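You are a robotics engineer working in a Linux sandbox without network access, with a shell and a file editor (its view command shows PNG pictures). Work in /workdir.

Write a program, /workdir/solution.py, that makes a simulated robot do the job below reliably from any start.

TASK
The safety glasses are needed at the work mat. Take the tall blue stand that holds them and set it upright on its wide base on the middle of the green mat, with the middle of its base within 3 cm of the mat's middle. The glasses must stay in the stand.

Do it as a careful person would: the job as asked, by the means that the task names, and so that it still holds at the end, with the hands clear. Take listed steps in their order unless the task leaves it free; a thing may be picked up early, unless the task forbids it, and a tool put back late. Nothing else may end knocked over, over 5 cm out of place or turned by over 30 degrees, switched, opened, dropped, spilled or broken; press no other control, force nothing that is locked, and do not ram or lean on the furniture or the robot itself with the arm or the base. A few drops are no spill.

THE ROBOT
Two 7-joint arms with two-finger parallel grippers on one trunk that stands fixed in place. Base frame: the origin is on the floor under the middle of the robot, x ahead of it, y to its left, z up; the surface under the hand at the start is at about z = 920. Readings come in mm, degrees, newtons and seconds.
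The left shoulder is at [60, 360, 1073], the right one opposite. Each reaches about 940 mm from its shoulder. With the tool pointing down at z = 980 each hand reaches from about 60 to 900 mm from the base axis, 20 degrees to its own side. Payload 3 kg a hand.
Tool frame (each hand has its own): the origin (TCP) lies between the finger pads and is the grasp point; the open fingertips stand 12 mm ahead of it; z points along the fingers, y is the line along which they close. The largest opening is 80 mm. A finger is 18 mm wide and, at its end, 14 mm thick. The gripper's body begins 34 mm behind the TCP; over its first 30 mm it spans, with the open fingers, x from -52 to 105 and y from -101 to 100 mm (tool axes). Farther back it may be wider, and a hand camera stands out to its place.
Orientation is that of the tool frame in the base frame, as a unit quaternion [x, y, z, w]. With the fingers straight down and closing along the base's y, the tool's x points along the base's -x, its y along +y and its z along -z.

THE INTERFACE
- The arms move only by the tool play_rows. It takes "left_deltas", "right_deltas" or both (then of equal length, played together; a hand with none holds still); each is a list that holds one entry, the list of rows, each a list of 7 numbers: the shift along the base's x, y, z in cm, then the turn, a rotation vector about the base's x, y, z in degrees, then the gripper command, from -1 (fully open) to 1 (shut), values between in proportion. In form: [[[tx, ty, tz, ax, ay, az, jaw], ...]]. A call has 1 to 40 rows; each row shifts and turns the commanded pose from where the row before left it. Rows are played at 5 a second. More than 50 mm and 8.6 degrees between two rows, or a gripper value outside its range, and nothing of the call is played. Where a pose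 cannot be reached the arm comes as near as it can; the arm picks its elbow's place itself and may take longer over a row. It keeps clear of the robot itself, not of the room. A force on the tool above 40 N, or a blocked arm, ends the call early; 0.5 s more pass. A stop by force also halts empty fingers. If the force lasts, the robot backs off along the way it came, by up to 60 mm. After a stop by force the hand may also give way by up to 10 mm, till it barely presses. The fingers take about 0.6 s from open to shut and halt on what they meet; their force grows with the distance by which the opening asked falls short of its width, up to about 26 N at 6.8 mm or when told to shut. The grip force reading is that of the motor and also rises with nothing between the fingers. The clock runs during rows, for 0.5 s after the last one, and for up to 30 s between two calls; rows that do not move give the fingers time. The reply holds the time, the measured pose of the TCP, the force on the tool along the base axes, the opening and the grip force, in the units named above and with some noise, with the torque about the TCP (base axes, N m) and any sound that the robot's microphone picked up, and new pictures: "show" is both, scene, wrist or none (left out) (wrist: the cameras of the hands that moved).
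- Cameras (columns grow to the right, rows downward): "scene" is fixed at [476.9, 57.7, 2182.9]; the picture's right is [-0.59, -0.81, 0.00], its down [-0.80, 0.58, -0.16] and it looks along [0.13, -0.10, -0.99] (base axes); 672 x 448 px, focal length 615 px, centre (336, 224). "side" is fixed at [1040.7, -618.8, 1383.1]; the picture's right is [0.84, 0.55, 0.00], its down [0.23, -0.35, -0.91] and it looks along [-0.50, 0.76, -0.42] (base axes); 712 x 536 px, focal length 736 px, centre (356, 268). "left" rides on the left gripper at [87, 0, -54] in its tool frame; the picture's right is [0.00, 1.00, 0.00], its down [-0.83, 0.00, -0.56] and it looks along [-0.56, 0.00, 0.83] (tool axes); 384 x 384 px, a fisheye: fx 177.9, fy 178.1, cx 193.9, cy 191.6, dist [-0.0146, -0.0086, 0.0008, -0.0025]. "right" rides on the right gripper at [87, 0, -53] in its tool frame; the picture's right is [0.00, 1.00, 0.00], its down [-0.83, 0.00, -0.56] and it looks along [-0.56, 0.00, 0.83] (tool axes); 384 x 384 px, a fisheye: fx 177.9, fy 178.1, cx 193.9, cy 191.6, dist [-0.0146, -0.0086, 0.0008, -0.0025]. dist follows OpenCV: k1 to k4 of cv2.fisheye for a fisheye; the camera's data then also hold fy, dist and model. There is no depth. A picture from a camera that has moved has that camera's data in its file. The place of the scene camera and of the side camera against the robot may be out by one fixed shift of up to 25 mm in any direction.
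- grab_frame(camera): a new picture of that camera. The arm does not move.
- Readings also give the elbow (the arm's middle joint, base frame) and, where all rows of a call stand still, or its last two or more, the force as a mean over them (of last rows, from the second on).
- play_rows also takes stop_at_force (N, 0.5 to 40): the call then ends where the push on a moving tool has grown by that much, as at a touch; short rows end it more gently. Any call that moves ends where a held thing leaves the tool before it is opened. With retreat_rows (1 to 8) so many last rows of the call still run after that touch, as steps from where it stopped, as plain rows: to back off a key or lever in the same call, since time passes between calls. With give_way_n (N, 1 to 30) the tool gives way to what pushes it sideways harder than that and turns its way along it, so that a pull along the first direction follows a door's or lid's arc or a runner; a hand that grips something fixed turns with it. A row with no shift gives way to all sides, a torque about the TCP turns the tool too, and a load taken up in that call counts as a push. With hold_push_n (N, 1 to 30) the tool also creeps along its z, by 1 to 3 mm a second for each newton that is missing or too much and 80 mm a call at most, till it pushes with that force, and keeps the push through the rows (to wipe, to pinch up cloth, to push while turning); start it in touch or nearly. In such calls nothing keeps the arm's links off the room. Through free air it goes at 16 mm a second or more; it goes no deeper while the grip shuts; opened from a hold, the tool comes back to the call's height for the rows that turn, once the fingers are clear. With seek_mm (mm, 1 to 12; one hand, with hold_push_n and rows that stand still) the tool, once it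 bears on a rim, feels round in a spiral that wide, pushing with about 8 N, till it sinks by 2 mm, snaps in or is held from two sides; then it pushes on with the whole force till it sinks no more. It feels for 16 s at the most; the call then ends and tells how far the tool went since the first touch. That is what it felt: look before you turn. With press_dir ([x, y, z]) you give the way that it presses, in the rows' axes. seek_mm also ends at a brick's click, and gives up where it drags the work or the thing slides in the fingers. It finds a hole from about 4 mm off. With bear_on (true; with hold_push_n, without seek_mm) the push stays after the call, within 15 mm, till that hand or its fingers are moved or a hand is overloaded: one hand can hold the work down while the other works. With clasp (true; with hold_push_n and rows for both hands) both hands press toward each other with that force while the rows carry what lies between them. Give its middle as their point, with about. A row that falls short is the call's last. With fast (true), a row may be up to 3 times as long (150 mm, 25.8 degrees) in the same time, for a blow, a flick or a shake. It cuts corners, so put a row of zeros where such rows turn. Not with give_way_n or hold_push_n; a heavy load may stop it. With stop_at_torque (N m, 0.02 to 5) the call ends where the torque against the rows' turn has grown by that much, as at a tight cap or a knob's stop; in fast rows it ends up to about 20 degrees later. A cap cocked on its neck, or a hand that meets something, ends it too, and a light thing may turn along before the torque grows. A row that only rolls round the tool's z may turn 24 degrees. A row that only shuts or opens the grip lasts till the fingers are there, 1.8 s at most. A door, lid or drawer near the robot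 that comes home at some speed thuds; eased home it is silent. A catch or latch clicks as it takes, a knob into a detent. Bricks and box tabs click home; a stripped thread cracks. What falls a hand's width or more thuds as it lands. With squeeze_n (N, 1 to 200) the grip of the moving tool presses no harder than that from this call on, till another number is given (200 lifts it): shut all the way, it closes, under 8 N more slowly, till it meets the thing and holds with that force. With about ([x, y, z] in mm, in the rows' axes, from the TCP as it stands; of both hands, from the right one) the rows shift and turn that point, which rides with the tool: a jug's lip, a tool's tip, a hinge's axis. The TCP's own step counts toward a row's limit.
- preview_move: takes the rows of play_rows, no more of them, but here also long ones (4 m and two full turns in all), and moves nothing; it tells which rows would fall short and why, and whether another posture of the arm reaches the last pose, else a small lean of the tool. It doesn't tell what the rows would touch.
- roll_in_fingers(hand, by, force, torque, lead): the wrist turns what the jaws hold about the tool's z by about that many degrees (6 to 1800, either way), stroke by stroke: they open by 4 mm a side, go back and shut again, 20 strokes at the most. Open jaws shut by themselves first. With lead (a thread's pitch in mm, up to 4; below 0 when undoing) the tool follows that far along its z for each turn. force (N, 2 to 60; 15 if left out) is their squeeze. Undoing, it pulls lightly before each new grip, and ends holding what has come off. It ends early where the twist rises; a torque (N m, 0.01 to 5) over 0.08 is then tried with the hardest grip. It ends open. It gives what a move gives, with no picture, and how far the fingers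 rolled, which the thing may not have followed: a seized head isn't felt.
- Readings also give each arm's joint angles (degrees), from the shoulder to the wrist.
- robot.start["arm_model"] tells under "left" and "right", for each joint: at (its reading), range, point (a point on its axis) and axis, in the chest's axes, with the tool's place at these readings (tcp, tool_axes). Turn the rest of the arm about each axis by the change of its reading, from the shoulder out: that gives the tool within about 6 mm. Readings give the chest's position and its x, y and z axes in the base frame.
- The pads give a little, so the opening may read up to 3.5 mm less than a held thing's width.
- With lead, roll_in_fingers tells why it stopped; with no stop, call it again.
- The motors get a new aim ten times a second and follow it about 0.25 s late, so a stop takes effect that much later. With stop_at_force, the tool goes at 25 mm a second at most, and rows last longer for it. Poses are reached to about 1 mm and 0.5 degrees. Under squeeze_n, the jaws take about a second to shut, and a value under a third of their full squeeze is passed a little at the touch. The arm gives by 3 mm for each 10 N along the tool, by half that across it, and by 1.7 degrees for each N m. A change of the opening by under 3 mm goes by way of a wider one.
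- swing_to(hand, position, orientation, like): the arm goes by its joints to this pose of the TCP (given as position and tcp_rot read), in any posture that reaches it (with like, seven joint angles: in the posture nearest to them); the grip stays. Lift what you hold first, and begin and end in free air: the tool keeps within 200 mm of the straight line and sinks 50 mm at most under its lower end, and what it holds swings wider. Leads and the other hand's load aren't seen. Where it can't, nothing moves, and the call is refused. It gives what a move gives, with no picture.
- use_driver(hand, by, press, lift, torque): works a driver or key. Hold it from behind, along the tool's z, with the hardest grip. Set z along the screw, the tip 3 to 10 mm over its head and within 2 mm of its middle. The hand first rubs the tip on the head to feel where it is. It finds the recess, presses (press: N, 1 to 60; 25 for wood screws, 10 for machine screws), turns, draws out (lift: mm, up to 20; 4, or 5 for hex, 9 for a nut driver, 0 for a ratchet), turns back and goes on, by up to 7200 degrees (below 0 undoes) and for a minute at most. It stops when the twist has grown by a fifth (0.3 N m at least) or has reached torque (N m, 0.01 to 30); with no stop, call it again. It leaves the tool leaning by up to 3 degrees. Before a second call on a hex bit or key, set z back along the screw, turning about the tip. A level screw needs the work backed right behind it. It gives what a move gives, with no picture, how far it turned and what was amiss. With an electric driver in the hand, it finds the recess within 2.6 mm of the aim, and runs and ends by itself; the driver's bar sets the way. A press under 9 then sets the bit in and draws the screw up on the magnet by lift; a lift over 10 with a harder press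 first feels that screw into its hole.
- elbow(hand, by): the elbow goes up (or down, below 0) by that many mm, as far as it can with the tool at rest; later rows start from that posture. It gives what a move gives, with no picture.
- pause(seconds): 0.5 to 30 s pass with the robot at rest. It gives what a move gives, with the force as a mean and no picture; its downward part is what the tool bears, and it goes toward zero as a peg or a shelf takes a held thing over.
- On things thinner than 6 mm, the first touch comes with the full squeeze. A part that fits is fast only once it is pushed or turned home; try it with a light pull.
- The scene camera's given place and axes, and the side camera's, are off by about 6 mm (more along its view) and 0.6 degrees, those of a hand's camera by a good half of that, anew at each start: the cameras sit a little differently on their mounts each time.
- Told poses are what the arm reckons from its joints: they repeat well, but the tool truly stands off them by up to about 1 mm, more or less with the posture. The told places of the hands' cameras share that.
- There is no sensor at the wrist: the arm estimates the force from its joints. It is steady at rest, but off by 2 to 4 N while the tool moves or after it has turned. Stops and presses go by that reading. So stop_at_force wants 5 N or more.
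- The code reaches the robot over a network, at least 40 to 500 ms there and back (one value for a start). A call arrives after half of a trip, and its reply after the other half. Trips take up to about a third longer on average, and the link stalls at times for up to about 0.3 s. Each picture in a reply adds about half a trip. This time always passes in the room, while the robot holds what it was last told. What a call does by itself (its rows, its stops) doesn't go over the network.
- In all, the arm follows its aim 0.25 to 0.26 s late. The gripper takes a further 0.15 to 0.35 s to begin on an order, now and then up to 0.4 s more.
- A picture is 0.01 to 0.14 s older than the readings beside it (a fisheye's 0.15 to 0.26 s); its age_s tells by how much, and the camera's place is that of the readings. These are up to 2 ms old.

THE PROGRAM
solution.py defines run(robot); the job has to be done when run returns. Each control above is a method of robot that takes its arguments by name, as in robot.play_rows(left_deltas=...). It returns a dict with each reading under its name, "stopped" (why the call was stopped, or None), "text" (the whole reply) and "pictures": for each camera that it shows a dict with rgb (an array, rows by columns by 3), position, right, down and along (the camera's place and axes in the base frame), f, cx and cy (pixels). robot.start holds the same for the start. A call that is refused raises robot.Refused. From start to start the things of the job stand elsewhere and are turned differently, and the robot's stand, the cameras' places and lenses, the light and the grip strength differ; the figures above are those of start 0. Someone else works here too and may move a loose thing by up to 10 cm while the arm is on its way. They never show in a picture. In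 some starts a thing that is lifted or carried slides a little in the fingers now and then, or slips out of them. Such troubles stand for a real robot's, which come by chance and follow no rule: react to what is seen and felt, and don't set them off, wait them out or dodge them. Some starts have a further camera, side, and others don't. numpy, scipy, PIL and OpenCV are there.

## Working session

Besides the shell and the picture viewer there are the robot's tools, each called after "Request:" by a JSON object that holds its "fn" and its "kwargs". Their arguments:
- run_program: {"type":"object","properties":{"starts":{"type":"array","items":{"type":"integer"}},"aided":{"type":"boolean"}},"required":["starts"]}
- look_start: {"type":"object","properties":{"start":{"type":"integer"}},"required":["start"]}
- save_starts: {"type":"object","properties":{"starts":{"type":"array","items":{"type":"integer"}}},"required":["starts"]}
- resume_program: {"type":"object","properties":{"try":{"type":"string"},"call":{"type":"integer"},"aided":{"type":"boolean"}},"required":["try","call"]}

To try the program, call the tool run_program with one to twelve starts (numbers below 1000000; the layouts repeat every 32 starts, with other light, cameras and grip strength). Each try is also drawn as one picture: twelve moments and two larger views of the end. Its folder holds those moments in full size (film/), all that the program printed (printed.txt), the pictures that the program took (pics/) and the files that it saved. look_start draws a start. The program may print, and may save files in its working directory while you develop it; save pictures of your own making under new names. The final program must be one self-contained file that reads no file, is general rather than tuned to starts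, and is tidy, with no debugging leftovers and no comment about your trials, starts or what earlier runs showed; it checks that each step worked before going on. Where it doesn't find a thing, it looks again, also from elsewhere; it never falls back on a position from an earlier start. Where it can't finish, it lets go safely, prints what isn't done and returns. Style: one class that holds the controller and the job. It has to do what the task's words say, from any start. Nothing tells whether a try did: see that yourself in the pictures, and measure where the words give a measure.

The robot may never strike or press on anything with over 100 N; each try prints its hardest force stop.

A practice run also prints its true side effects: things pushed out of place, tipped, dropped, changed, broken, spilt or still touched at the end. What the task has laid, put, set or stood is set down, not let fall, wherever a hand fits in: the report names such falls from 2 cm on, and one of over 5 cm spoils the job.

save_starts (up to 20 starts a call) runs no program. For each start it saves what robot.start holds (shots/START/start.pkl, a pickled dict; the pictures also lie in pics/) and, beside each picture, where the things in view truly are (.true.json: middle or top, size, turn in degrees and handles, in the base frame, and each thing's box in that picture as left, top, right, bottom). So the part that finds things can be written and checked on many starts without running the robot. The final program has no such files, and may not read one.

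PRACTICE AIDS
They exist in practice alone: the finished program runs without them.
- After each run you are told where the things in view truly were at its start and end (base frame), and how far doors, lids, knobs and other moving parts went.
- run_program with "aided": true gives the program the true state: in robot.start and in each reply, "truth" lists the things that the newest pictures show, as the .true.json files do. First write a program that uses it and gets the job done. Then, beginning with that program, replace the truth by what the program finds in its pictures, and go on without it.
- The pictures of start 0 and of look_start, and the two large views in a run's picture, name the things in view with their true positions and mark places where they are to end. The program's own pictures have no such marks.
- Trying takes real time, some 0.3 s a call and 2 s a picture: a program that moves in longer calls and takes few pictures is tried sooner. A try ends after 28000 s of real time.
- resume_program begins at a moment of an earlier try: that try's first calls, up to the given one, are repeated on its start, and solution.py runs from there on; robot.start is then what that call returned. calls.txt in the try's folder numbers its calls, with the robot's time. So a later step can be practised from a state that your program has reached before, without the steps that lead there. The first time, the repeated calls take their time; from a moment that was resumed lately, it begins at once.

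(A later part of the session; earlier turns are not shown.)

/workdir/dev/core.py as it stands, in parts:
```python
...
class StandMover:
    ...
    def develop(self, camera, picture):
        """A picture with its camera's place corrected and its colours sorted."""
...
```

View /workdir/pics/a.png

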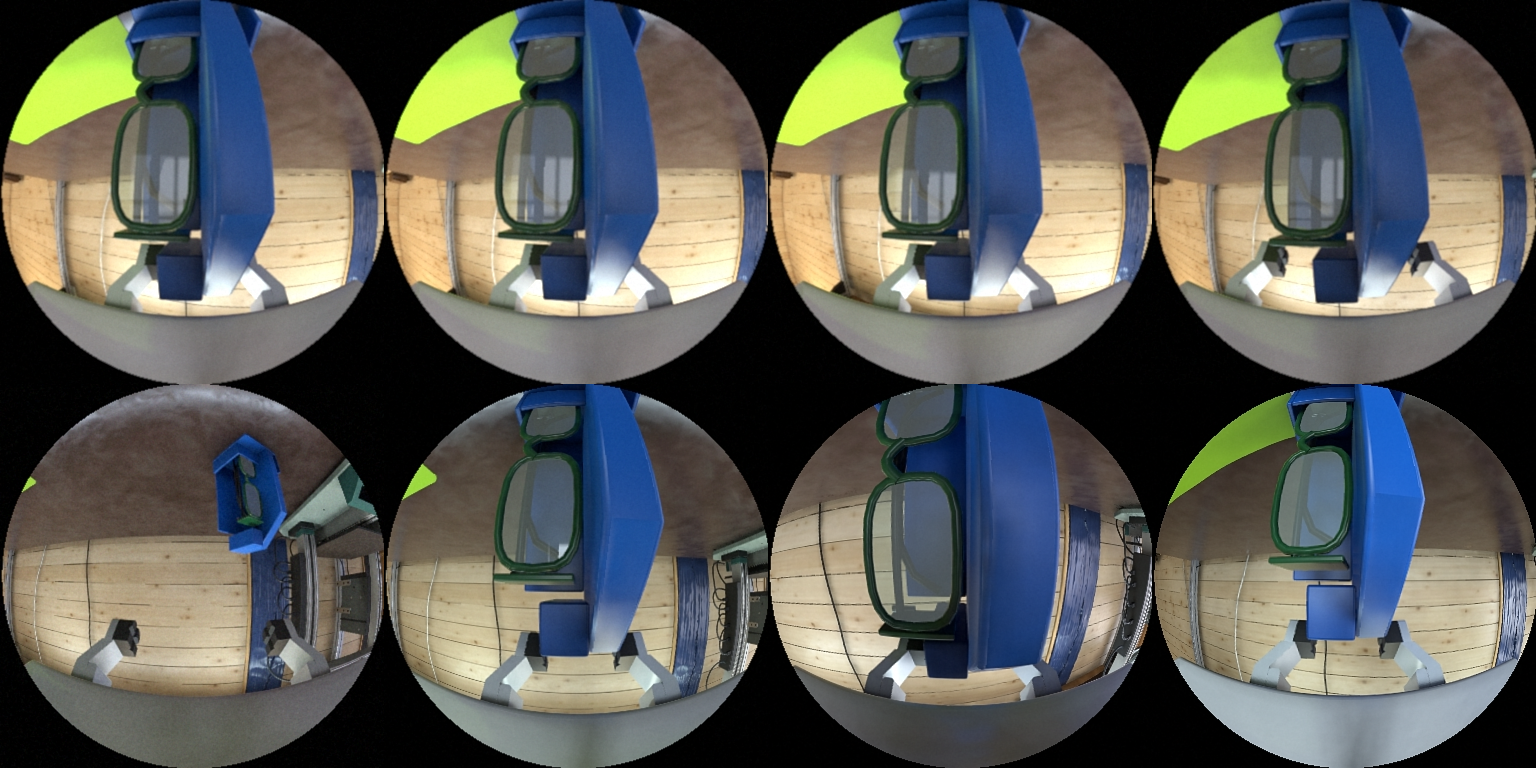

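```bash
cd /workdir && wc -l dev/core.py && cat dev/core.py
```

```text
597 dev/core.py
"""Carry the blue stand that holds the safety glasses to the middle of the green mat.

One hand grips the block on top of the stand, leaning forward for reach, and watches the
stand in its fingers all the way. The other hand waits beside the mat and measures it.
Lengths are in mm and angles in degrees; poses are 4 x 4 matrices in the base frame.
"""
from contextlib import suppress

import cv2
import numpy as np
from numpy.linalg import inv, norm
from scipy.ndimage import map_coordinates
from scipy.optimize import least_squares
from scipy.spatial import ConvexHull
from scipy.spatial.transform import Rotation


class StandMover:
    # The stand's frame lies under the middle of its base, with z up and x along its thick
    # wall toward the closed side. Each part is an (x, z) profile drawn out between two y.
    STAND_PARTS = (
        ([(-47, 0), (47, 0), (47, 4), (-47, 4)], -38, 38),                # base
        ([(-47, 0), (47, 0), (47, 49), (-47, 49)], 35, 38),               # lip
        ([(-47, 0), (47, 0), (47, 180), (0, 180), (-47, 135)], 11, 26),   # thick wall
        ([(-7, 157), (47, 157), (47, 180), (-7, 180)], -11.5, 14),        # block
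        ([(44, 0), (47, 0), (47, 149.5), (44, 149.5)], -37, 14),          # closed side
        ([(-25, 0), (47, 0), (47, 34), (-25, 34)], -37, 14),              # pocket
    )
    GLASSES = ([(-21, 30), (10, 30), (10, 149), (-21, 149)], -34, 10)
    STAND_HEIGHT = 180
    BLOCK_POINT = np.array([12.0, 7.3, 167.0])
    BLOCK_WIDTH = 38
    MAT_SIZE = np.array([310.0, 434.0])
    MAT_THICKNESS = 2
    NOMINAL_BENCH_Z = 920.0

    # Grips on the block, best first: the tool's heading against the stand's x, its lean
    # from the vertical, and the x of the grasp point.
    GRIPS = ((0, 50, 12), (0, 60, 7), (0, 68, 2), (0, 35, 15), (0, 15, 20),
             (180, 50, 27), (180, 35, 25), (180, 15, 22))
    STAND_OFF = 170
    APPROACH = (STAND_OFF, 115, 75, 38, 0)
    CARRY_HEIGHT = 20       # clears the mat's edge, and a fall from there upsets nothing
    CARRY_LEG = 25
    RELAY_SHORTFALL = 130
    GOAL_TOLERANCE = 14
    MAX_ROUNDS = 20
    OPEN, SHUT = -1, 1
    SIDES = {"left": 1, "right": -1}
    TOOL_DOWN = np.diag([-1.0, 1.0, -1.0, 1.0])

    # How far a fit may stray in x, y, z, yaw, pitch and roll of the stand's frame.
    STANDING = (60, 60, 10, 30, 0.05, 0.05)
    IN_FINGERS = (20, 2, 20, 1, 15, 1)

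    def __init__(self, robot):
        self.robot = robot
        self.state = robot.start
        self.cameras = list(robot.start["pictures"])
        self.jaws = dict.fromkeys(self.SIDES, self.OPEN)
        self.mount_error = {}
        self.bench_z = self.NOMINAL_BENCH_Z
        self.hand = self.watcher = None
        self.mat = None
        self.first_yaw = None
        self.held = None        # the stand's pose in the tool frame
        self.held_bias = None   # from that pose as the camera sees it to the true one
        self.edges = np.vstack([self.edge_points(part) for part in self.STAND_PARTS])
        self.solids = [np.unique(ConvexHull(self.corners(part)).equations.round(6), axis=0)
                       for part in (*self.STAND_PARTS, self.GLASSES)]

    # ------------------------------------------------------------------ geometry

    @staticmethod
    def pose(position=(0, 0, 0), yaw=0, pitch=0, roll=0):
        pose = np.eye(4)
        pose[:3, :3] = Rotation.from_euler("ZYX", [yaw, pitch, roll], degrees=True).as_matrix()
        pose[:3, 3] = position
        return pose

    @staticmethod
    def place(pose, points):
        return points @ pose[:3, :3].T + pose[:3, 3]

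    @staticmethod
    def step(start, end):
        """The shift and the rotation vector that lead from one pose to another."""
        turn = Rotation.from_matrix(end[:3, :3] @ start[:3, :3].T)
        return end[:3, 3] - start[:3, 3], turn.as_rotvec(degrees=True)

    @staticmethod
    def wrap(angle):
        return (angle + 180) % 360 - 180

    @staticmethod
    def yaw(pose):
        return np.degrees(np.arctan2(pose[1, 0], pose[0, 0]))

    @staticmethod
    def corners(part):
        profile, *sides = part
        return np.array([(x, y, z) for y in sides for x, z in profile], float)

    def edge_points(self, part):
        near, far = np.split(self.corners(part), 2)
        starts = np.vstack([near, near, far])
        ends = np.vstack([far, np.roll(near, 1, 0), np.roll(far, 1, 0)])
        return np.vstack([np.linspace(a, b, int(norm(b - a) / 3) + 2)[1:-1]
                          for a, b in zip(starts, ends)])

    def alike(self, one, other, distance, angle):
        shift, turn = self.step(one, other)
        return norm(shift) < distance and norm(turn) < angle

    def from_shoulder(self, hand, point):
        """The level vector from a shoulder to a point."""
        shoulder = np.array(self.robot.start["arm_model"][hand]["point"][0])
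        shoulder = shoulder @ np.array(self.state["chest axes"]) + self.state["chest position"]
        return point[:2] - shoulder[:2]

    def bearing(self, point):
        x, y = self.from_shoulder(self.hand, point)
        return np.degrees(np.arctan2(y, x))

    # ------------------------------------------------------------------ cameras

    @staticmethod
    def axes(view):
        return np.array([view["right"], view["down"], view["along"]])

    @staticmethod
    def lens(view, angle):
        """How far from the picture's centre, in focal lengths, a ray lands (angle in radians)."""
        angle = np.minimum(angle, 1.3)
        if view.get("model") == "fisheye":
            return angle * np.polyval([*view["dist"][::-1], 1], angle ** 2)
        return np.tan(angle)

    def project(self, view, points):
        seen = (points - view["position"]) @ self.axes(view).T
        off_axis = norm(seen[:, :2], axis=1) + 1e-9
        scale = self.lens(view, np.arctan2(off_axis, seen[:, 2])) / off_axis
        return seen[:, :2] * scale[:, None] * view["focal"] + view["centre"]

    def back_project(self, view, pixels, height):
        """Where the downward rays through these pixels come to a height."""
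        flat = (pixels - view["centre"]) / view["focal"]
        radius = norm(flat, axis=1) + 1e-9
        angles = np.linspace(0, 1.3, 200)
        angle = np.interp(radius, self.lens(view, angles), angles)
        rays = np.c_[flat * (np.sin(angle) / radius)[:, None], np.cos(angle)] @ self.axes(view)
        rays = rays[rays[:, 2] < -0.1]
        return view["position"] + rays * (height - view["position"][2]) / rays[:, 2:]

    @staticmethod
    def in_picture(view, pixels):
        rows, columns = view["rgb"].shape[:2]
        inside = (pixels > 3).all(1) & (pixels < [columns - 4, rows - 4]).all(1)
        if view.get("model") == "fisheye":
            inside &= norm(pixels - view["centre"], axis=1) < columns / 2 - 6
        return inside

    def develop(self, camera, picture):
        """A picture with its camera's place corrected and its colours sorted."""
        view = dict(picture)
        view["position"] = (picture["position"]
                            + self.mount_error.get(camera, np.zeros(3)) @ self.axes(view))
        view["focal"] = np.array([view["f"], view.get("fy", view["f"])])
        view["centre"] = np.array([view["cx"], view["cy"]]) - 0.5
        red, green, blue = cv2.split(cv2.GaussianBlur(view["rgb"].astype(np.float32), (0, 0), 0.7))
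        view["lime"] = (green > 70) & (blue < 0.62 * green) & (red < green) & (red > 0.5 * green)
        view["dark_green"] = (green > 1.25 * red + 2) & (green > 1.1 * blue) & (blue > 0.65 * red)

        # Pale blue counts only where it joins deep blue: that keeps the stand's sheen.
        blueness = (blue - red) / (blue + red + 20)
        count, labels = cv2.connectedComponents((blueness > 0.22).astype(np.uint8))
        deep = np.bincount(labels[(blueness > 0.48) & (blue > 1.3 * green)], minlength=count) > 15
        view["blue"] = deep[labels].astype(np.uint8)

        # The rim lies halfway up the step in colour, however blurred the picture is.
        excess, near = blue - red, np.ones((5, 5))
        mask = np.where(cv2.morphologyEx(view["blue"], cv2.MORPH_GRADIENT, near),
                        2 * excess > cv2.dilate(excess, near) + cv2.erode(excess, near),
                        view["blue"]).astype(np.uint8)
        distance = np.where(mask, 0.5 - cv2.distanceTransform(mask, cv2.DIST_L2, 5),
                            cv2.distanceTransform(1 - mask, cv2.DIST_L2, 5) - 0.5)
        view["to_blue"] = cv2.GaussianBlur(np.clip(distance, -200, 200).astype(float), (0, 0), 0.8)
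        return view

    def look(self, camera):
        return self.develop(camera, self.robot.grab_frame(camera=camera)["pictures"][camera])

    def surveys(self):
        """Yield the views of all cameras, first from where the hands are, then from elsewhere."""
        yield [self.look(camera) for camera in self.cameras]
        for x, y in ((430, 400), (620, 190), (400, 190)):
            for hand, side in self.SIDES.items():
                self.move(hand, self.pose((x, side * y, self.bench_z + 380), pitch=-10)
                          @ self.TOOL_DOWN)
            yield [self.look(camera) for camera in self.cameras]

    # ------------------------------------------------------------------ seeing the things

    def mat_in(self, view):
        """The mat's middle and its misfit: by what share its size is off, as when partly hidden."""
        best = None, np.inf
        patches, _ = cv2.findContours(
            cv2.morphologyEx(view["lime"].astype(np.uint8), cv2.MORPH_OPEN, np.ones((5, 5))),
            cv2.RETR_EXTERNAL, cv2.CHAIN_APPROX_NONE)
        rims = [self.back_project(view, patch[:, 0], self.bench_z + self.MAT_THICKNESS)
                for patch in patches if cv2.contourArea(patch) > 150]
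        for rim in rims + ([np.vstack(rims)] if len(rims) > 1 else []):
            if len(rim) > 30:
                middle, size, _ = cv2.minAreaRect(rim[:, :2].astype(np.float32))
                misfit = np.abs(np.sort(size) / self.MAT_SIZE - 1).max()
                if misfit < best[1]:
                    best = np.array(middle), misfit
        return best

    def blue_spots(self, view):
        """Places on the bench at which a view shows something blue of about the stand's size."""
        _, _, stats, centroids = cv2.connectedComponentsWithStats(view["blue"])
        spots = []
        for area, centroid in zip(stats[1:, cv2.CC_STAT_AREA], centroids[1:]):
            for spot in self.back_project(view, centroid[None],
                                          self.bench_z + self.STAND_HEIGHT / 2):
                true_area = area * (norm(spot - view["position"]) / view["f"]) ** 2
                if 2500 < true_area < 40000 and 300 < spot[0] < 1200 and abs(spot[1]) < 900:
                    spots.append(np.array([*spot[:2], self.bench_z]))
        return spots

    def outline(self, view, stand):
        """The edge points of the stand that lie on its outline in a view, clear of the glasses."""
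        eye = self.place(inv(stand), view["position"])
        free = self.in_picture(view, self.project(view, self.place(stand, self.edges)))
        for faces in self.solids:
            slope = (self.edges - eye) @ faces[:, :3].T + 1e-9
            crossing = -(faces[:, :3] @ eye + faces[:, 3] + 0.3) / slope
            free &= (np.where(slope < 0, crossing, 0).max(1)
                     > np.where(slope > 0, crossing, np.inf).min(1))
        return self.edges[free]

    def fit_stand(self, view, guess, freedom):
        """Lay the stand's outline on the rim of the blue. Gives its pose and a score up to 1."""
        def varied(change):
            return (guess @ self.pose(self.BLOCK_POINT + change[:3], *change[3:])
                    @ self.pose(-self.BLOCK_POINT))

        def gaps(change):
            pixels = self.project(view, self.place(varied(change), points))
            return map_coordinates(view["to_blue"], pixels.T[::-1], order=1, mode="nearest")

        def errors(change):
            gap = gaps(change) / slack
            return np.r_[0.5 * np.sign(gap) * np.sqrt(np.log1p(gap ** 2)), change / freedom]

        def slopes(change):
            here = errors(change)
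            return np.transpose([(errors(change + 0.1 * axis) - here) / 0.1 for axis in np.eye(6)])

        best = np.zeros(6)
        for slack in (12, 4, 1.5):
            points = self.outline(view, varied(best))
            if len(points) < 40:
                return guess, 0.0
            best = least_squares(errors, best, slopes, method="lm", max_nfev=15).x
        return varied(best), np.mean(1 / (1 + (gaps(best) / 2) ** 2))

    def best_fit(self, view, guesses, freedom):
        fits = [self.fit_stand(view, guess, freedom) for guess in guesses]
        return max(fits, key=lambda fit: fit[1], default=(None, 0.0))

    def glasses_in(self, view, stand):
        """Whether the glasses' green frame shows at their place in the stand."""
        corners = self.project(view, self.place(stand, self.corners(self.GLASSES)))
        region = np.zeros_like(view["blue"])
        cv2.fillConvexPoly(region, cv2.convexHull(corners.round().astype(np.int32)), 1)
        return view["dark_green"][region > 0].sum() > 0.01 * region.sum()

    # ------------------------------------------------------------------ moving

    def tool(self, hand):
        pose = self.pose(self.state[hand + "_position"])
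        pose[:3, :3] = Rotation.from_quat(self.state[hand + "_tcp_rot"]).as_matrix()
        return pose

    def play(self, hand, steps, **options):
        rows = [[*map(float, step), self.jaws[hand]] for step in steps]
        self.state = self.robot.play_rows(**{hand + "_deltas": [rows]}, **options)

    def move(self, hand, target, speed=170, rest=2, **options):
        """Go straight to a pose and rest there for some rows. Tells whether the tool got there."""
        shift, turn = self.step(self.tool(hand), target)
        count = int(np.clip(np.ceil(max(norm(shift) * 5 / speed, norm(turn) / 7)), 1, 40 - rest))
        self.play(hand, [np.r_[shift / 10, turn] / count] * count + [np.zeros(6)] * rest, **options)
        return not self.state["stopped"] and self.alike(self.tool(hand), target, 7, 3)

    def set_jaws(self, command):
        self.jaws[self.hand] = command
        self.play(self.hand, [np.zeros(6)] * 5)

    def opening(self):
        return self.state[self.hand + "_width"]

    def in_reach(self, path):
        """Whether the working hand can go through these poses from where it is."""
        steps = map(self.step, [self.tool(self.hand), *path], path)
        rows = [[*(shift / 10).tolist(), *turn.tolist(), self.jaws[self.hand]]
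                for shift, turn in steps]
        return "fall short" not in self.robot.preview_move(**{self.hand + "_deltas": [rows]})["text"]

    def backed(self, tool, distance):
        return tool @ self.pose((0, 0, -distance))

    def grip_pose(self, heading, lean, x):
        """A grip's tool pose in the stand's frame."""
        return self.pose((x, *self.BLOCK_POINT[1:]), heading, -lean) @ self.TOOL_DOWN

    def lifted(self, stand):
        return self.pose((0, 0, self.CARRY_HEIGHT)) @ stand

    # ------------------------------------------------------------------ finding

    def share_out_hands(self):
        """Find both things roughly; the hand on the stand's side of the mat does the carrying."""
        for views in self.surveys():
            mat, misfit = min(map(self.mat_in, views), key=lambda found: found[1])
            spots = self.likely_spots(views)
            if misfit < 0.5 and spots:
                self.mat = mat
                on_left = spots[0][1] > mat[1]
                self.hand, self.watcher = ("left", "right") if on_left else ("right", "left")
                return spots[0]
        raise RuntimeError("the stand and the mat were not both found")

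    def likely_spots(self, views):
        """The distinct blue spots of several views, those that most of them agree on first."""
        spots = [spot for view in views for spot in self.blue_spots(view)]
        groups = [[other for other in spots if norm(other - spot) < 90] for spot in spots]
        distinct = []
        for group in sorted(groups, key=len, reverse=True):
            middle = np.median(group, axis=0)
            if all(norm(middle - other) > 90 for other in distinct):
                distinct.append(middle)
        return distinct

    def post_watcher(self, ahead=0, higher=0):
        """Keep the free hand beside the mat, out of the way, with its camera on the mat."""
        side = self.SIDES[self.watcher]
        position = np.r_[self.mat, self.bench_z] + [ahead - 120, side * 290, 350 + higher]
        post = self.pose(position, roll=-30 * side) @ self.TOOL_DOWN
        if not self.alike(self.tool(self.watcher), post, 30, 10):
            self.move(self.watcher, post)

    def measure_mat(self, tolerance=0.08):
        """Take the mat's middle from the free hand's camera, if that shows the mat's full extent."""
        middle, misfit = self.mat_in(self.look(self.watcher))
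        if misfit < tolerance:
            self.mat = middle
        return misfit < tolerance

    def find_mat(self):
        self.post_watcher()
        if self.measure_mat():
            return
        for views in self.surveys():
            middle, misfit = min(map(self.mat_in, views), key=lambda found: found[1])
            if misfit < 0.5:
                self.mat = middle
                self.post_watcher(ahead=40, higher=60)
                if self.measure_mat(tolerance=0.2):
                    return
        raise RuntimeError("the mat could not be measured")

    def face(self, spot):
        """Bring the working hand's camera to a close view of a spot, from above the stand's top."""
        facing = self.pose(spot, self.bearing(spot)) @ self.grip_pose(*self.GRIPS[0])
        self.move(self.hand, self.backed(facing, self.STAND_OFF + 20))

    def stand_ahead(self):
        """The pose of the upright stand that the working hand's camera shows, or None."""
        view = self.look(self.hand)
        guesses = [self.pose(spot, self.bearing(spot) + turn)
                   for spot in self.blue_spots(view) for turn in range(0, 360, 24)]
        stand, score = self.best_fit(view, guesses, self.STANDING)
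        return stand if score > 0.74 else None

    def find_stand(self):
        stand = self.stand_ahead()
        if stand is not None:
            return stand
        for views in self.surveys():
            for spot in self.likely_spots(views)[:3]:
                self.post_watcher()
                self.face(spot)
                stand = self.stand_ahead()
                if stand is not None:
                    return stand
        raise RuntimeError("no upright stand was found")

    def calibrate(self, stand):
        """Learn how the hand's camera sits on its mount: as it pans, the stand must not shift."""
        self.face(stand[:3, 3])
        views = [self.look(self.hand)]
        home, eye = self.tool(self.hand), views[0]["position"]
        for pan in (25, -25):
            self.move(self.hand, self.pose(eye, pan) @ self.pose(-eye) @ home)
            views.append(self.look(self.hand))
        fits = [self.fit_stand(view, stand, self.STANDING) for view in views]
        seen = np.array([fit[:3, 3] for fit, _ in fits])
        height = seen[:, 2].mean()
        bench_z = self.NOMINAL_BENCH_Z if abs(height - self.NOMINAL_BENCH_Z) < 12 else height

        def scatter(error):
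            corrected = seen + [error @ self.axes(view) for view in views]
            return (corrected - [*corrected[:, :2].mean(0), bench_z]).ravel()

        error = least_squares(lambda e: np.r_[scatter(e), e / [4, 4, 9]], np.zeros(3)).x
        if min(score for _, score in fits) > 0.6 and np.abs(scatter(error)).max() < 4:
            self.mount_error[self.hand] = error
            self.bench_z = bench_z

    # ------------------------------------------------------------------ the job

    def goal_poses(self, point):
        """Upright poses for the stand at a point, those that turn it little first."""
        turn = self.wrap(self.bearing(point) - self.first_yaw)
        turns = np.clip(turn, -25, 25), turn, self.wrap(turn + 180), 0
        return [self.pose((*point, self.bench_z), self.first_yaw + turn) for turn in turns]

    def plan(self, stand, point):
        """A grip and a pose for the stand at a point with the whole way in reach, or None."""
        for grip in (self.grip_pose(*grip) for grip in self.GRIPS):
            way_in = [self.backed(stand @ grip, self.STAND_OFF), stand @ grip,
                      self.lifted(stand) @ grip]
            if self.in_reach(way_in):
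                for goal in self.goal_poses(point):
                    if self.in_reach(way_in + [self.lifted(goal) @ grip, goal @ grip]):
                        return grip, goal
        return None

    def plan_relay(self, stand):
        """With the mat's middle out of reach, plan to stop short; from there, change hands."""
        outward = self.from_shoulder(self.hand, self.mat)
        relay = self.mat - self.RELAY_SHORTFALL * outward / norm(outward)
        if norm(stand[:2, 3] - self.mat) > self.RELAY_SHORTFALL + 30:
            plan = self.plan(stand, relay)
            if plan is None:
                raise RuntimeError("the stand or the mat is out of reach")
            return plan
        self.hand, self.watcher = self.watcher, self.hand
        self.post_watcher()
        self.face(stand[:3, 3])
        return None

    def approach(self, stand, grip):
        """Bring the open fingers round the block in stages, looking after each one.

        Gives the stand's pose, or backs out and gives None if it isn't where it was.
        """
        for distance in self.APPROACH:
            speed = 170 if distance == self.STAND_OFF else 70
            arrived = self.move(self.hand, self.backed(stand @ grip, distance), speed)
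            seen, score = self.fit_stand(self.look(self.hand), stand, self.STANDING)
            if not arrived or score < 0.45 or not self.alike(seen, stand, 9, 7):
                self.move(self.hand, self.backed(stand @ grip, self.STAND_OFF), speed)
                return None
            if distance > 60:   # from nearer, the base is out of the picture
                stand = self.pose((*seen[:2, 3], self.bench_z), self.yaw(seen))
        return stand

    def take_hold(self, grip):
        """Shut the fingers and note how the stand looks in them. Tells whether they hold it."""
        self.set_jaws(self.SHUT)
        stand = self.tool(self.hand) @ inv(grip)
        seen, score = self.fit_stand(self.look(self.hand), stand, self.IN_FINGERS)
        if (abs(self.opening() - self.BLOCK_WIDTH) > 5 or score < 0.45
                or not self.alike(seen @ grip, stand @ grip, 9, 6)):
            return False
        self.held, self.held_bias = inv(grip), inv(seen) @ stand
        return True

    def hold_is_good(self):
        """Measure the stand in the fingers anew. Tells whether they still have the block well."""
        if self.opening() < self.BLOCK_WIDTH - 8:
            self.held = None
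            return False
        tool = self.tool(self.hand)
        expected = tool @ self.held @ inv(self.held_bias)
        guesses = [expected @ self.pose(self.BLOCK_POINT - [0, 0, drop], pitch=swing)
                   @ self.pose(-self.BLOCK_POINT)
                   for drop, swing in ((0, 0), (10, 0), (20, 0), (3, 10), (3, -10))]
        seen, score = self.best_fit(self.look(self.hand), guesses, self.IN_FINGERS)
        if score < 0.45:
            return False
        if not self.alike(seen @ inv(self.held), expected @ inv(self.held), 2.5, 2):
            self.held = inv(tool) @ seen @ self.held_bias
        x, _, z = inv(self.held)[:3, 3]
        return -3 < x < 40 and z < self.STAND_HEIGHT - 5

    def carry(self, start, goal):
        """Lift the stand and take it over a goal in short legs. Tells whether the hold lasted."""
        shift, (_, _, turn) = self.step(start, goal)
        legs = int(np.ceil(max(norm(shift) / self.CARRY_LEG, abs(turn) / 10)))
        for share in np.linspace(0, 1, legs + 1):
            stand = self.pose(start[:3, 3] + share * shift, self.yaw(start) + share * turn)
            arrived = self.move(self.hand, self.lifted(stand) @ inv(self.held), speed=45, rest=0)
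            if not self.hold_is_good() or not arrived:
                print("The stand slipped or was held up; setting it down to grip it anew.")
                return False
        return True

    def follow_mat(self, goal):
        """Look at the mat once more from over the goal, and go along if it has been moved."""
        before = self.mat
        self.measure_mat()
        moved = self.pose((*(self.mat - before), 0)) @ goal
        if norm(self.mat - before) > 5 and self.in_reach([moved @ inv(self.held)]):
            self.post_watcher()
            self.carry(goal, moved)

    def set_down(self):
        """Lower the stand upright, where it is, until it bears on what lies under it."""
        for _ in range(3):
            if self.held is None:
                return
            stand = self.tool(self.hand) @ self.held
            below = self.pose((*stand[:2, 3], self.bench_z - 4), self.yaw(stand))
            self.move(self.hand, below @ inv(self.held), speed=10, rest=0, stop_at_force=6)
            self.hold_is_good()
            if self.held is not None and (self.tool(self.hand) @ self.held)[2, 3] < self.bench_z + 6:
                return

    def let_go(self):
        """Set down what is held, open the fingers and draw the hand back."""
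        self.set_down()
        for _ in range(3):
            self.set_jaws(self.OPEN)
            if self.opening() > 70:
                self.held = None
                self.move(self.hand, self.backed(self.tool(self.hand), self.STAND_OFF), speed=90)
                return
        raise RuntimeError("the fingers did not open")

    def transfer(self, stand, grip, goal):
        """One attempt to pick the stand up and set it at the goal. Ends with the hand clear."""
        stand = self.approach(stand, grip)
        if stand is None:
            print("The stand is not where the hand was heading; looking again.")
            return
        if not self.take_hold(grip):
            print("The grip missed the block; looking again.")
        elif self.carry(stand, goal):
            self.follow_mat(goal)
        self.let_go()

    def bring_stand(self):
        """Look, grip and carry until the stand is seen upright on the mat's middle."""
        spot = self.share_out_hands()
        self.post_watcher()
        self.face(spot)
        for _ in range(self.MAX_ROUNDS):
            self.find_mat()
            stand = self.find_stand()
            if self.first_yaw is None:
                self.first_yaw = self.yaw(stand)
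            if self.hand not in self.mount_error:
                self.calibrate(stand)
            elif norm(stand[:2, 3] - self.mat) < self.GOAL_TOLERANCE:
                return stand
            else:
                self.post_watcher()
                plan = self.plan(stand, self.mat) or self.plan_relay(stand)
                if plan:
                    self.transfer(stand, *plan)
        raise RuntimeError("too many attempts failed")

    def run(self):
        troubles = RuntimeError, self.robot.Refused
        try:
            stand = self.bring_stand()
        except troubles as trouble:
            print(f"Not done: the stand is not set on the middle of the mat ({trouble}).")
            if self.SHUT in self.jaws.values():
                with suppress(*troubles):
                    self.let_go()
            return
        offset = norm(stand[:2, 3] - self.mat)
        print(f"The stand is upright on the mat, {offset:.0f} mm from its middle as measured.")
        if any(self.glasses_in(self.look(hand), stand) for hand in (self.hand, self.watcher)):
            print("Done: the glasses are in it and the hands are clear.")
        else:
            print("Not done: the glasses cannot be seen in the stand.")


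def run(robot):
    StandMover(robot).run()
```

```bash
cd /workdir && cat dev/wrap.py && echo ------- && cat dev/stage.py && echo ------- && cat dev/t5.py && echo ---- && cat dev/ev.py && cat dev/show.sh && ls runs
```

```text
# ---- development logging (not part of the final program)
def run(robot):
    import pickle, time
    np.set_printoptions(precision=1, suppress=True, linewidth=200)
    out = open('dev.txt', 'w'); truth = {}; pics = []
    def note(*a): print(*a, file=out, flush=True)
    class Spy(StandMover):
        def look(self, camera):
            r = self.robot.grab_frame(camera=camera)
            for t in r.get('truth', []): truth[t['name']] = t
            pics.append((camera, r['pictures'][camera], dict(truth), {k: v for k, v in self.state.items() if k != 'pictures'}, dict(self.mount_error)))
            return self.develop(camera, r['pictures'][camera])
        def tr(self, tag, res):
            t = truth.get('glasses stand'); p, s = res
            note(len(pics) - 1, tag, 't', self.state['t'], 'score %.2f' % s, None if p is None else (self.place(p, np.array([0, 0, 90.])), Rotation.from_matrix(p[:3, :3]).as_euler('ZYX', degrees=True)), t and (t['centre'], t['yaw'] + 90, t['tilt']), self.opening(), self.state['stopped'])
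        quiet = False
        def fit_stand(self, *a):
            r = super().fit_stand(*a)
            if not self.quiet: self.tr('fit', r)
            return r
        def best_fit(self, *a):
            self.quiet = True; r = super().best_fit(*a); self.quiet = False
            self.tr('best', r); return r
        def mat_in(self, v):
            r = super().mat_in(v); note('mat', r[0], round(r[1], 3), truth.get('silicone mat', {}).get('centre')); return r
        def calibrate(self, s):
            r = super().calibrate(s); note('cal', self.mount_error); return r
        def plan(self, *a):
            r = super().plan(*a); note('plan', self.hand, r and (r[0][:3, 2:].T.ravel(), r[1][:3, 3], self.yaw(r[1]))); return r
    if 'stage' in globals(): Spy = stage(Spy, robot, note)
    try:
        Spy(robot).run()
    finally:
        pickle.dump(pics, open('pics.pkl', 'wb'))
-------


# ---- staged faults for testing the recovery (not part of the final program)
def stage(Base, robot, note):
    c = [t for t in robot.start['truth'] if t['name'] == 'glasses stand'][0]['centre']
    sc = SCEN[(int(c[0]), int(c[1]))]
    print('staged:', sc)
    class S(Base):
        done = False; ctx = None
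        def approach(self, stand, grip):
            self.ctx = [stand, grip, 0]
            r = super().approach(stand, grip); self.ctx = None
            return r
        def move(self, hand, target, speed=170, rest=2, **o):
            mv = super().move
            if 'shift' in sc and self.ctx and not self.done:
                self.ctx[2] += 1
                if self.ctx[2] == sc['at']:
                    self.done = True; stand, grip, _ = self.ctx; home = self.tool(hand)
                    grip = self.grip_pose(*sc.get('grip', (0, 50, 12)))
                    new = self.pose(stand[:3, 3] + [*sc['shift'][:2], 0], sc['shift'][2])
                    mv(hand, stand @ grip, 70); self.set_jaws(1)
                    for p in (self.lifted(stand), self.lifted(new), new): mv(hand, p @ grip, 50)
                    self.set_jaws(-1); mv(hand, self.backed(new @ grip, 170), 90)
                    mv(hand, self.pose((0, 0, 60)) @ home); mv(hand, home, 70)
            if 'drop' in sc and self.held is not None and not self.done and speed == 45:
                s = self.tool(hand) @ self.held
                gap = self.place(s, self.corners(self.STAND_PARTS[0]))[:, 1].min() - (self.mat[1] + 213)
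                if gap < sc['drop'] + 25:
                    self.done = True; back = self.pose((0, sc['drop'] - gap, 0))
                    mv(hand, back @ self.tool(hand), 45)
                    self.jaws[hand] = -0.1; self.play(hand, [np.zeros(6)] * 3); self.set_jaws(1)
                    target = back @ target
            return mv(hand, target, speed, rest, **o)
        def in_reach(self, path):
            if 'reach' in sc and any(norm(self.from_shoulder(self.hand, p[:3, 3])) > sc['reach'] for p in path): return False
            return super().in_reach(path)
        def mat_in(self, v):
            m, f = super().mat_in(v)
            if self.held is not None and 'mat' in sc: self.done = True
            return (m + sc['mat'] if 'mat' in sc and not self.done and m is not None else m), f
    return S
-------
import sys,glob,pickle,time,json,os; sys.path.insert(0,'dev')
from core import *
np.set_printoptions(precision=2,suppress=True,linewidth=200)
class Rb: pass
rb=Rb(); rb.start=pickle.load(open('shots/0/start.pkl','rb')); m=StandMover(rb)
def dev(p,mode):
    v=m.develop('left',p)
    if mode==0: return v
    red, green, blue = cv2.split(cv2.GaussianBlur(v["rgb"].astype(np.float32), (0, 0), 0.7))
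    c=blue-red; k=np.ones((5,5)); mask=v['blue']
    if mode==1: mask=np.where(cv2.erode(mask,k),1,mask&(2*c>cv2.dilate(c,k)+cv2.erode(c,k))).astype(np.uint8)
    if mode==2: mask=np.where(cv2.morphologyEx(mask,cv2.MORPH_GRADIENT,k),2*c>cv2.dilate(c,k)+cv2.erode(c,k),mask).astype(np.uint8)
    if mode==3: mask=np.where(cv2.morphologyEx(mask,cv2.MORPH_GRADIENT,np.ones((3,3))),2*c>cv2.dilate(c,k)+cv2.erode(c,k),mask).astype(np.uint8)
    d=np.where(mask, 0.5 - cv2.distanceTransform(mask, cv2.DIST_L2, 5),cv2.distanceTransform(1 - mask, cv2.DIST_L2, 5) - 0.5)
    v["to_blue"] = cv2.GaussianBlur(np.clip(d, -200, 200).astype(float), (0, 0), 0.8); return v
sets=[]
for f in sorted(glob.glob('runs/004_*/log.pkl')):
    L=pickle.load(open(f,'rb')); sets.append([(L[i][1]['pictures']['left'],[t for t in L[i][1]['truth'] if 'stand' in t['name']][0]) for i in (2,3,4,5,6,17,-2)])
P=pickle.load(open('runs/005_start0/pics.pkl','rb')); sets.append([(P[i][1],P[i][2]['glasses stand']) for i in (11,12,13,15,16,32,-1)])
for mode in range(4):
    S=[];E=[]
    for s in sets:
        S.append([]);E.append([])
        for p,t in s:
            T=m.pose(np.array(t['centre'])-[0,0,90],t['yaw']+90); q,sc=m.fit_stand(dev(p,mode),T,m.STANDING)
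            S[-1].append(sc);E[-1].append(np.r_[(inv(T)@q)[:3,3],m.yaw(inv(T)@q)])
    E=np.array(E);E-=np.median(E,1,keepdims=True)
    print(mode,'mean',np.mean(S,0),'min',np.min(S,0),'rms',np.sqrt((E**2).mean((0,1))))
----
import sys,pickle,re,numpy as np
# events in aided runs: stand moved with open fingers, slides in the fingers; lowest scores
for d in sys.argv[1:]:
    P=pickle.load(open(d+'/pics.pkl','rb')); last=None; ev=[]; rel0=None
    for i,(cam,pic,tr,st,me) in enumerate(P):
        if 'glasses stand' not in tr: continue
        h='left' if st['left_width']<60 else 'right'
        t=tr['glasses stand']; c=np.array(t['centre']); op=st[h+'_width']>60
        if op and last is not None and np.linalg.norm(c-last[0])>4: ev.append(('moved',i,st['t'],(c-last[0]).tolist(),t['yaw']-last[1]))
        last=(c,t['yaw']) if op else None
        if not op and cam==h:
            rel=c[2]-st[h+'_position'][2]
            if rel0 is not None and (abs(rel-rel0)>2.5 or t['tilt']>2): ev.append(('slid',i,round(float(rel-rel0)),t['tilt'])); rel0=rel
            if rel0 is None: rel0=rel
        elif op: rel0=None
    sc=sorted((float(m[2]),int(m[1])) for m in re.finditer(r'(?m)^(\d+) .*score (\S+)',open(d+'/dev.txt').read()))
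    print(d[5:],ev,sc[:3])
sed -E 's/array\(//g; s/[()]//g; s/ +/ /g; s/\.0,/,/g; s/ None$//; s/score //' $1/dev.txt | cut -c1-150
002_start8
003_start0
003_start4
003_start8
004_start1
004_start11
004_start12
004_start14
004_start2
004_start3
004_start5
004_start6
004_start7
004_start9
005_start0
005_start18
006_start10
006_start13
006_start15
006_start16
006_start17
006_start19
006_start40
006_start43
006_start44
006_start46
007_start33
007_start34
007_start35
007_start36
007_start37
007_start41
007_start75
```

```bash
cd /workdir && cat > dev/t6.py <<'E'
import sys,glob,pickle; sys.path.insert(0,'dev')
from core import *
class Rb: pass
rb=Rb(); rb.start=pickle.load(open('shots/0/start.pkl','rb')); m=StandMover(rb)
P=pickle.load(open(sys.argv[1]+'/pics.pkl','rb'))
rows=[]
for i in map(int,sys.argv[2:]):
    v=m.develop(P[i][0],P[i][1])
    r,g,b=cv2.split(cv2.GaussianBlur(v['rgb'].astype(np.float32),(0,0),0.7))
    bl=(b-r)/(b+r+20)
    heat=cv2.applyColorMap(np.clip((bl+0.1)*300,0,255).astype(np.uint8),cv2.COLORMAP_TURBO)
    mk=np.dstack([v['blue']*255,(bl>0.22).astype(np.uint8)*120,(bl>0.48).astype(np.uint8)*255])
    row=np.hstack([v['rgb'][...,::-1],heat,mk]); rows.append(cv2.resize(row,(1152,int(1152*row.shape[0]/row.shape[1]))))
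cv2.imwrite('pics/b.png',np.vstack(rows))
E
python3 dev/t6.py runs/007_start35 29 30 31; grep -nE '^(2[6-9]|3[0-4]) ' runs/007_start35/dev.txt | cut -c1-200
```

```text
29:26 best t 61.3 score 0.78 (array([ 718.7,   83.5, 1029.5]), array([-10.5,   0.2,   0.6])) ([717.0, 83.0, 1029.0], -10.0, 0) 38.0 None
30:27 best t 63.5 score 0.78 (array([ 712.5,   57.6, 1029. ]), array([-12.2,   0.1,   0.2])) ([711.0, 58.0, 1029.0], -11.0, 0) 38.0 None
31:28 best t 65.8 score 0.78 (array([ 705.5,   34.8, 1029.9]), array([-13.1,  -0. ,   0.3])) ([704.0, 35.0, 1029.0], -12.0, 0) 38.0 None
32:29 best t 68.2 score 0.77 (array([ 700.2,   10.6, 1029.7]), array([-14. ,   0. ,   0.2])) ([699.0, 11.0, 1030.0], -13.0, 0) 38.0 None
33:30 best t 70.5 score 0.50 (array([ 699. ,  -11.3, 1022.4]), array([-15.3,   5.2,  -1. ])) ([693.0, -13.0, 1029.0], -15.0, 0) 38.0 None
34:31 best t 74.4 score 0.59 (array([ 693.2,  -10.5, 1009.2]), array([-15. ,   0.9,  -1.2])) ([685.0, -12.0, 1014.0], -14.0, 5) 38.0 None
36:33 best t 80.8 score 0.83 (array([ 693.7,   -9. , 1010.8]), array([-11.7,   0. ,  -0. ])) ([692.0, -10.0, 1011.0], -12.0, 1) 80.0 None
38:34 fit t 85.2 score 0.90 (array([ 693.4,   -9.2, 1010.9]), array([-11.4,   0. ,  -0. ])) ([692.0, -10.0, 1011.0], -12.0, 1) 80.0 None
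```

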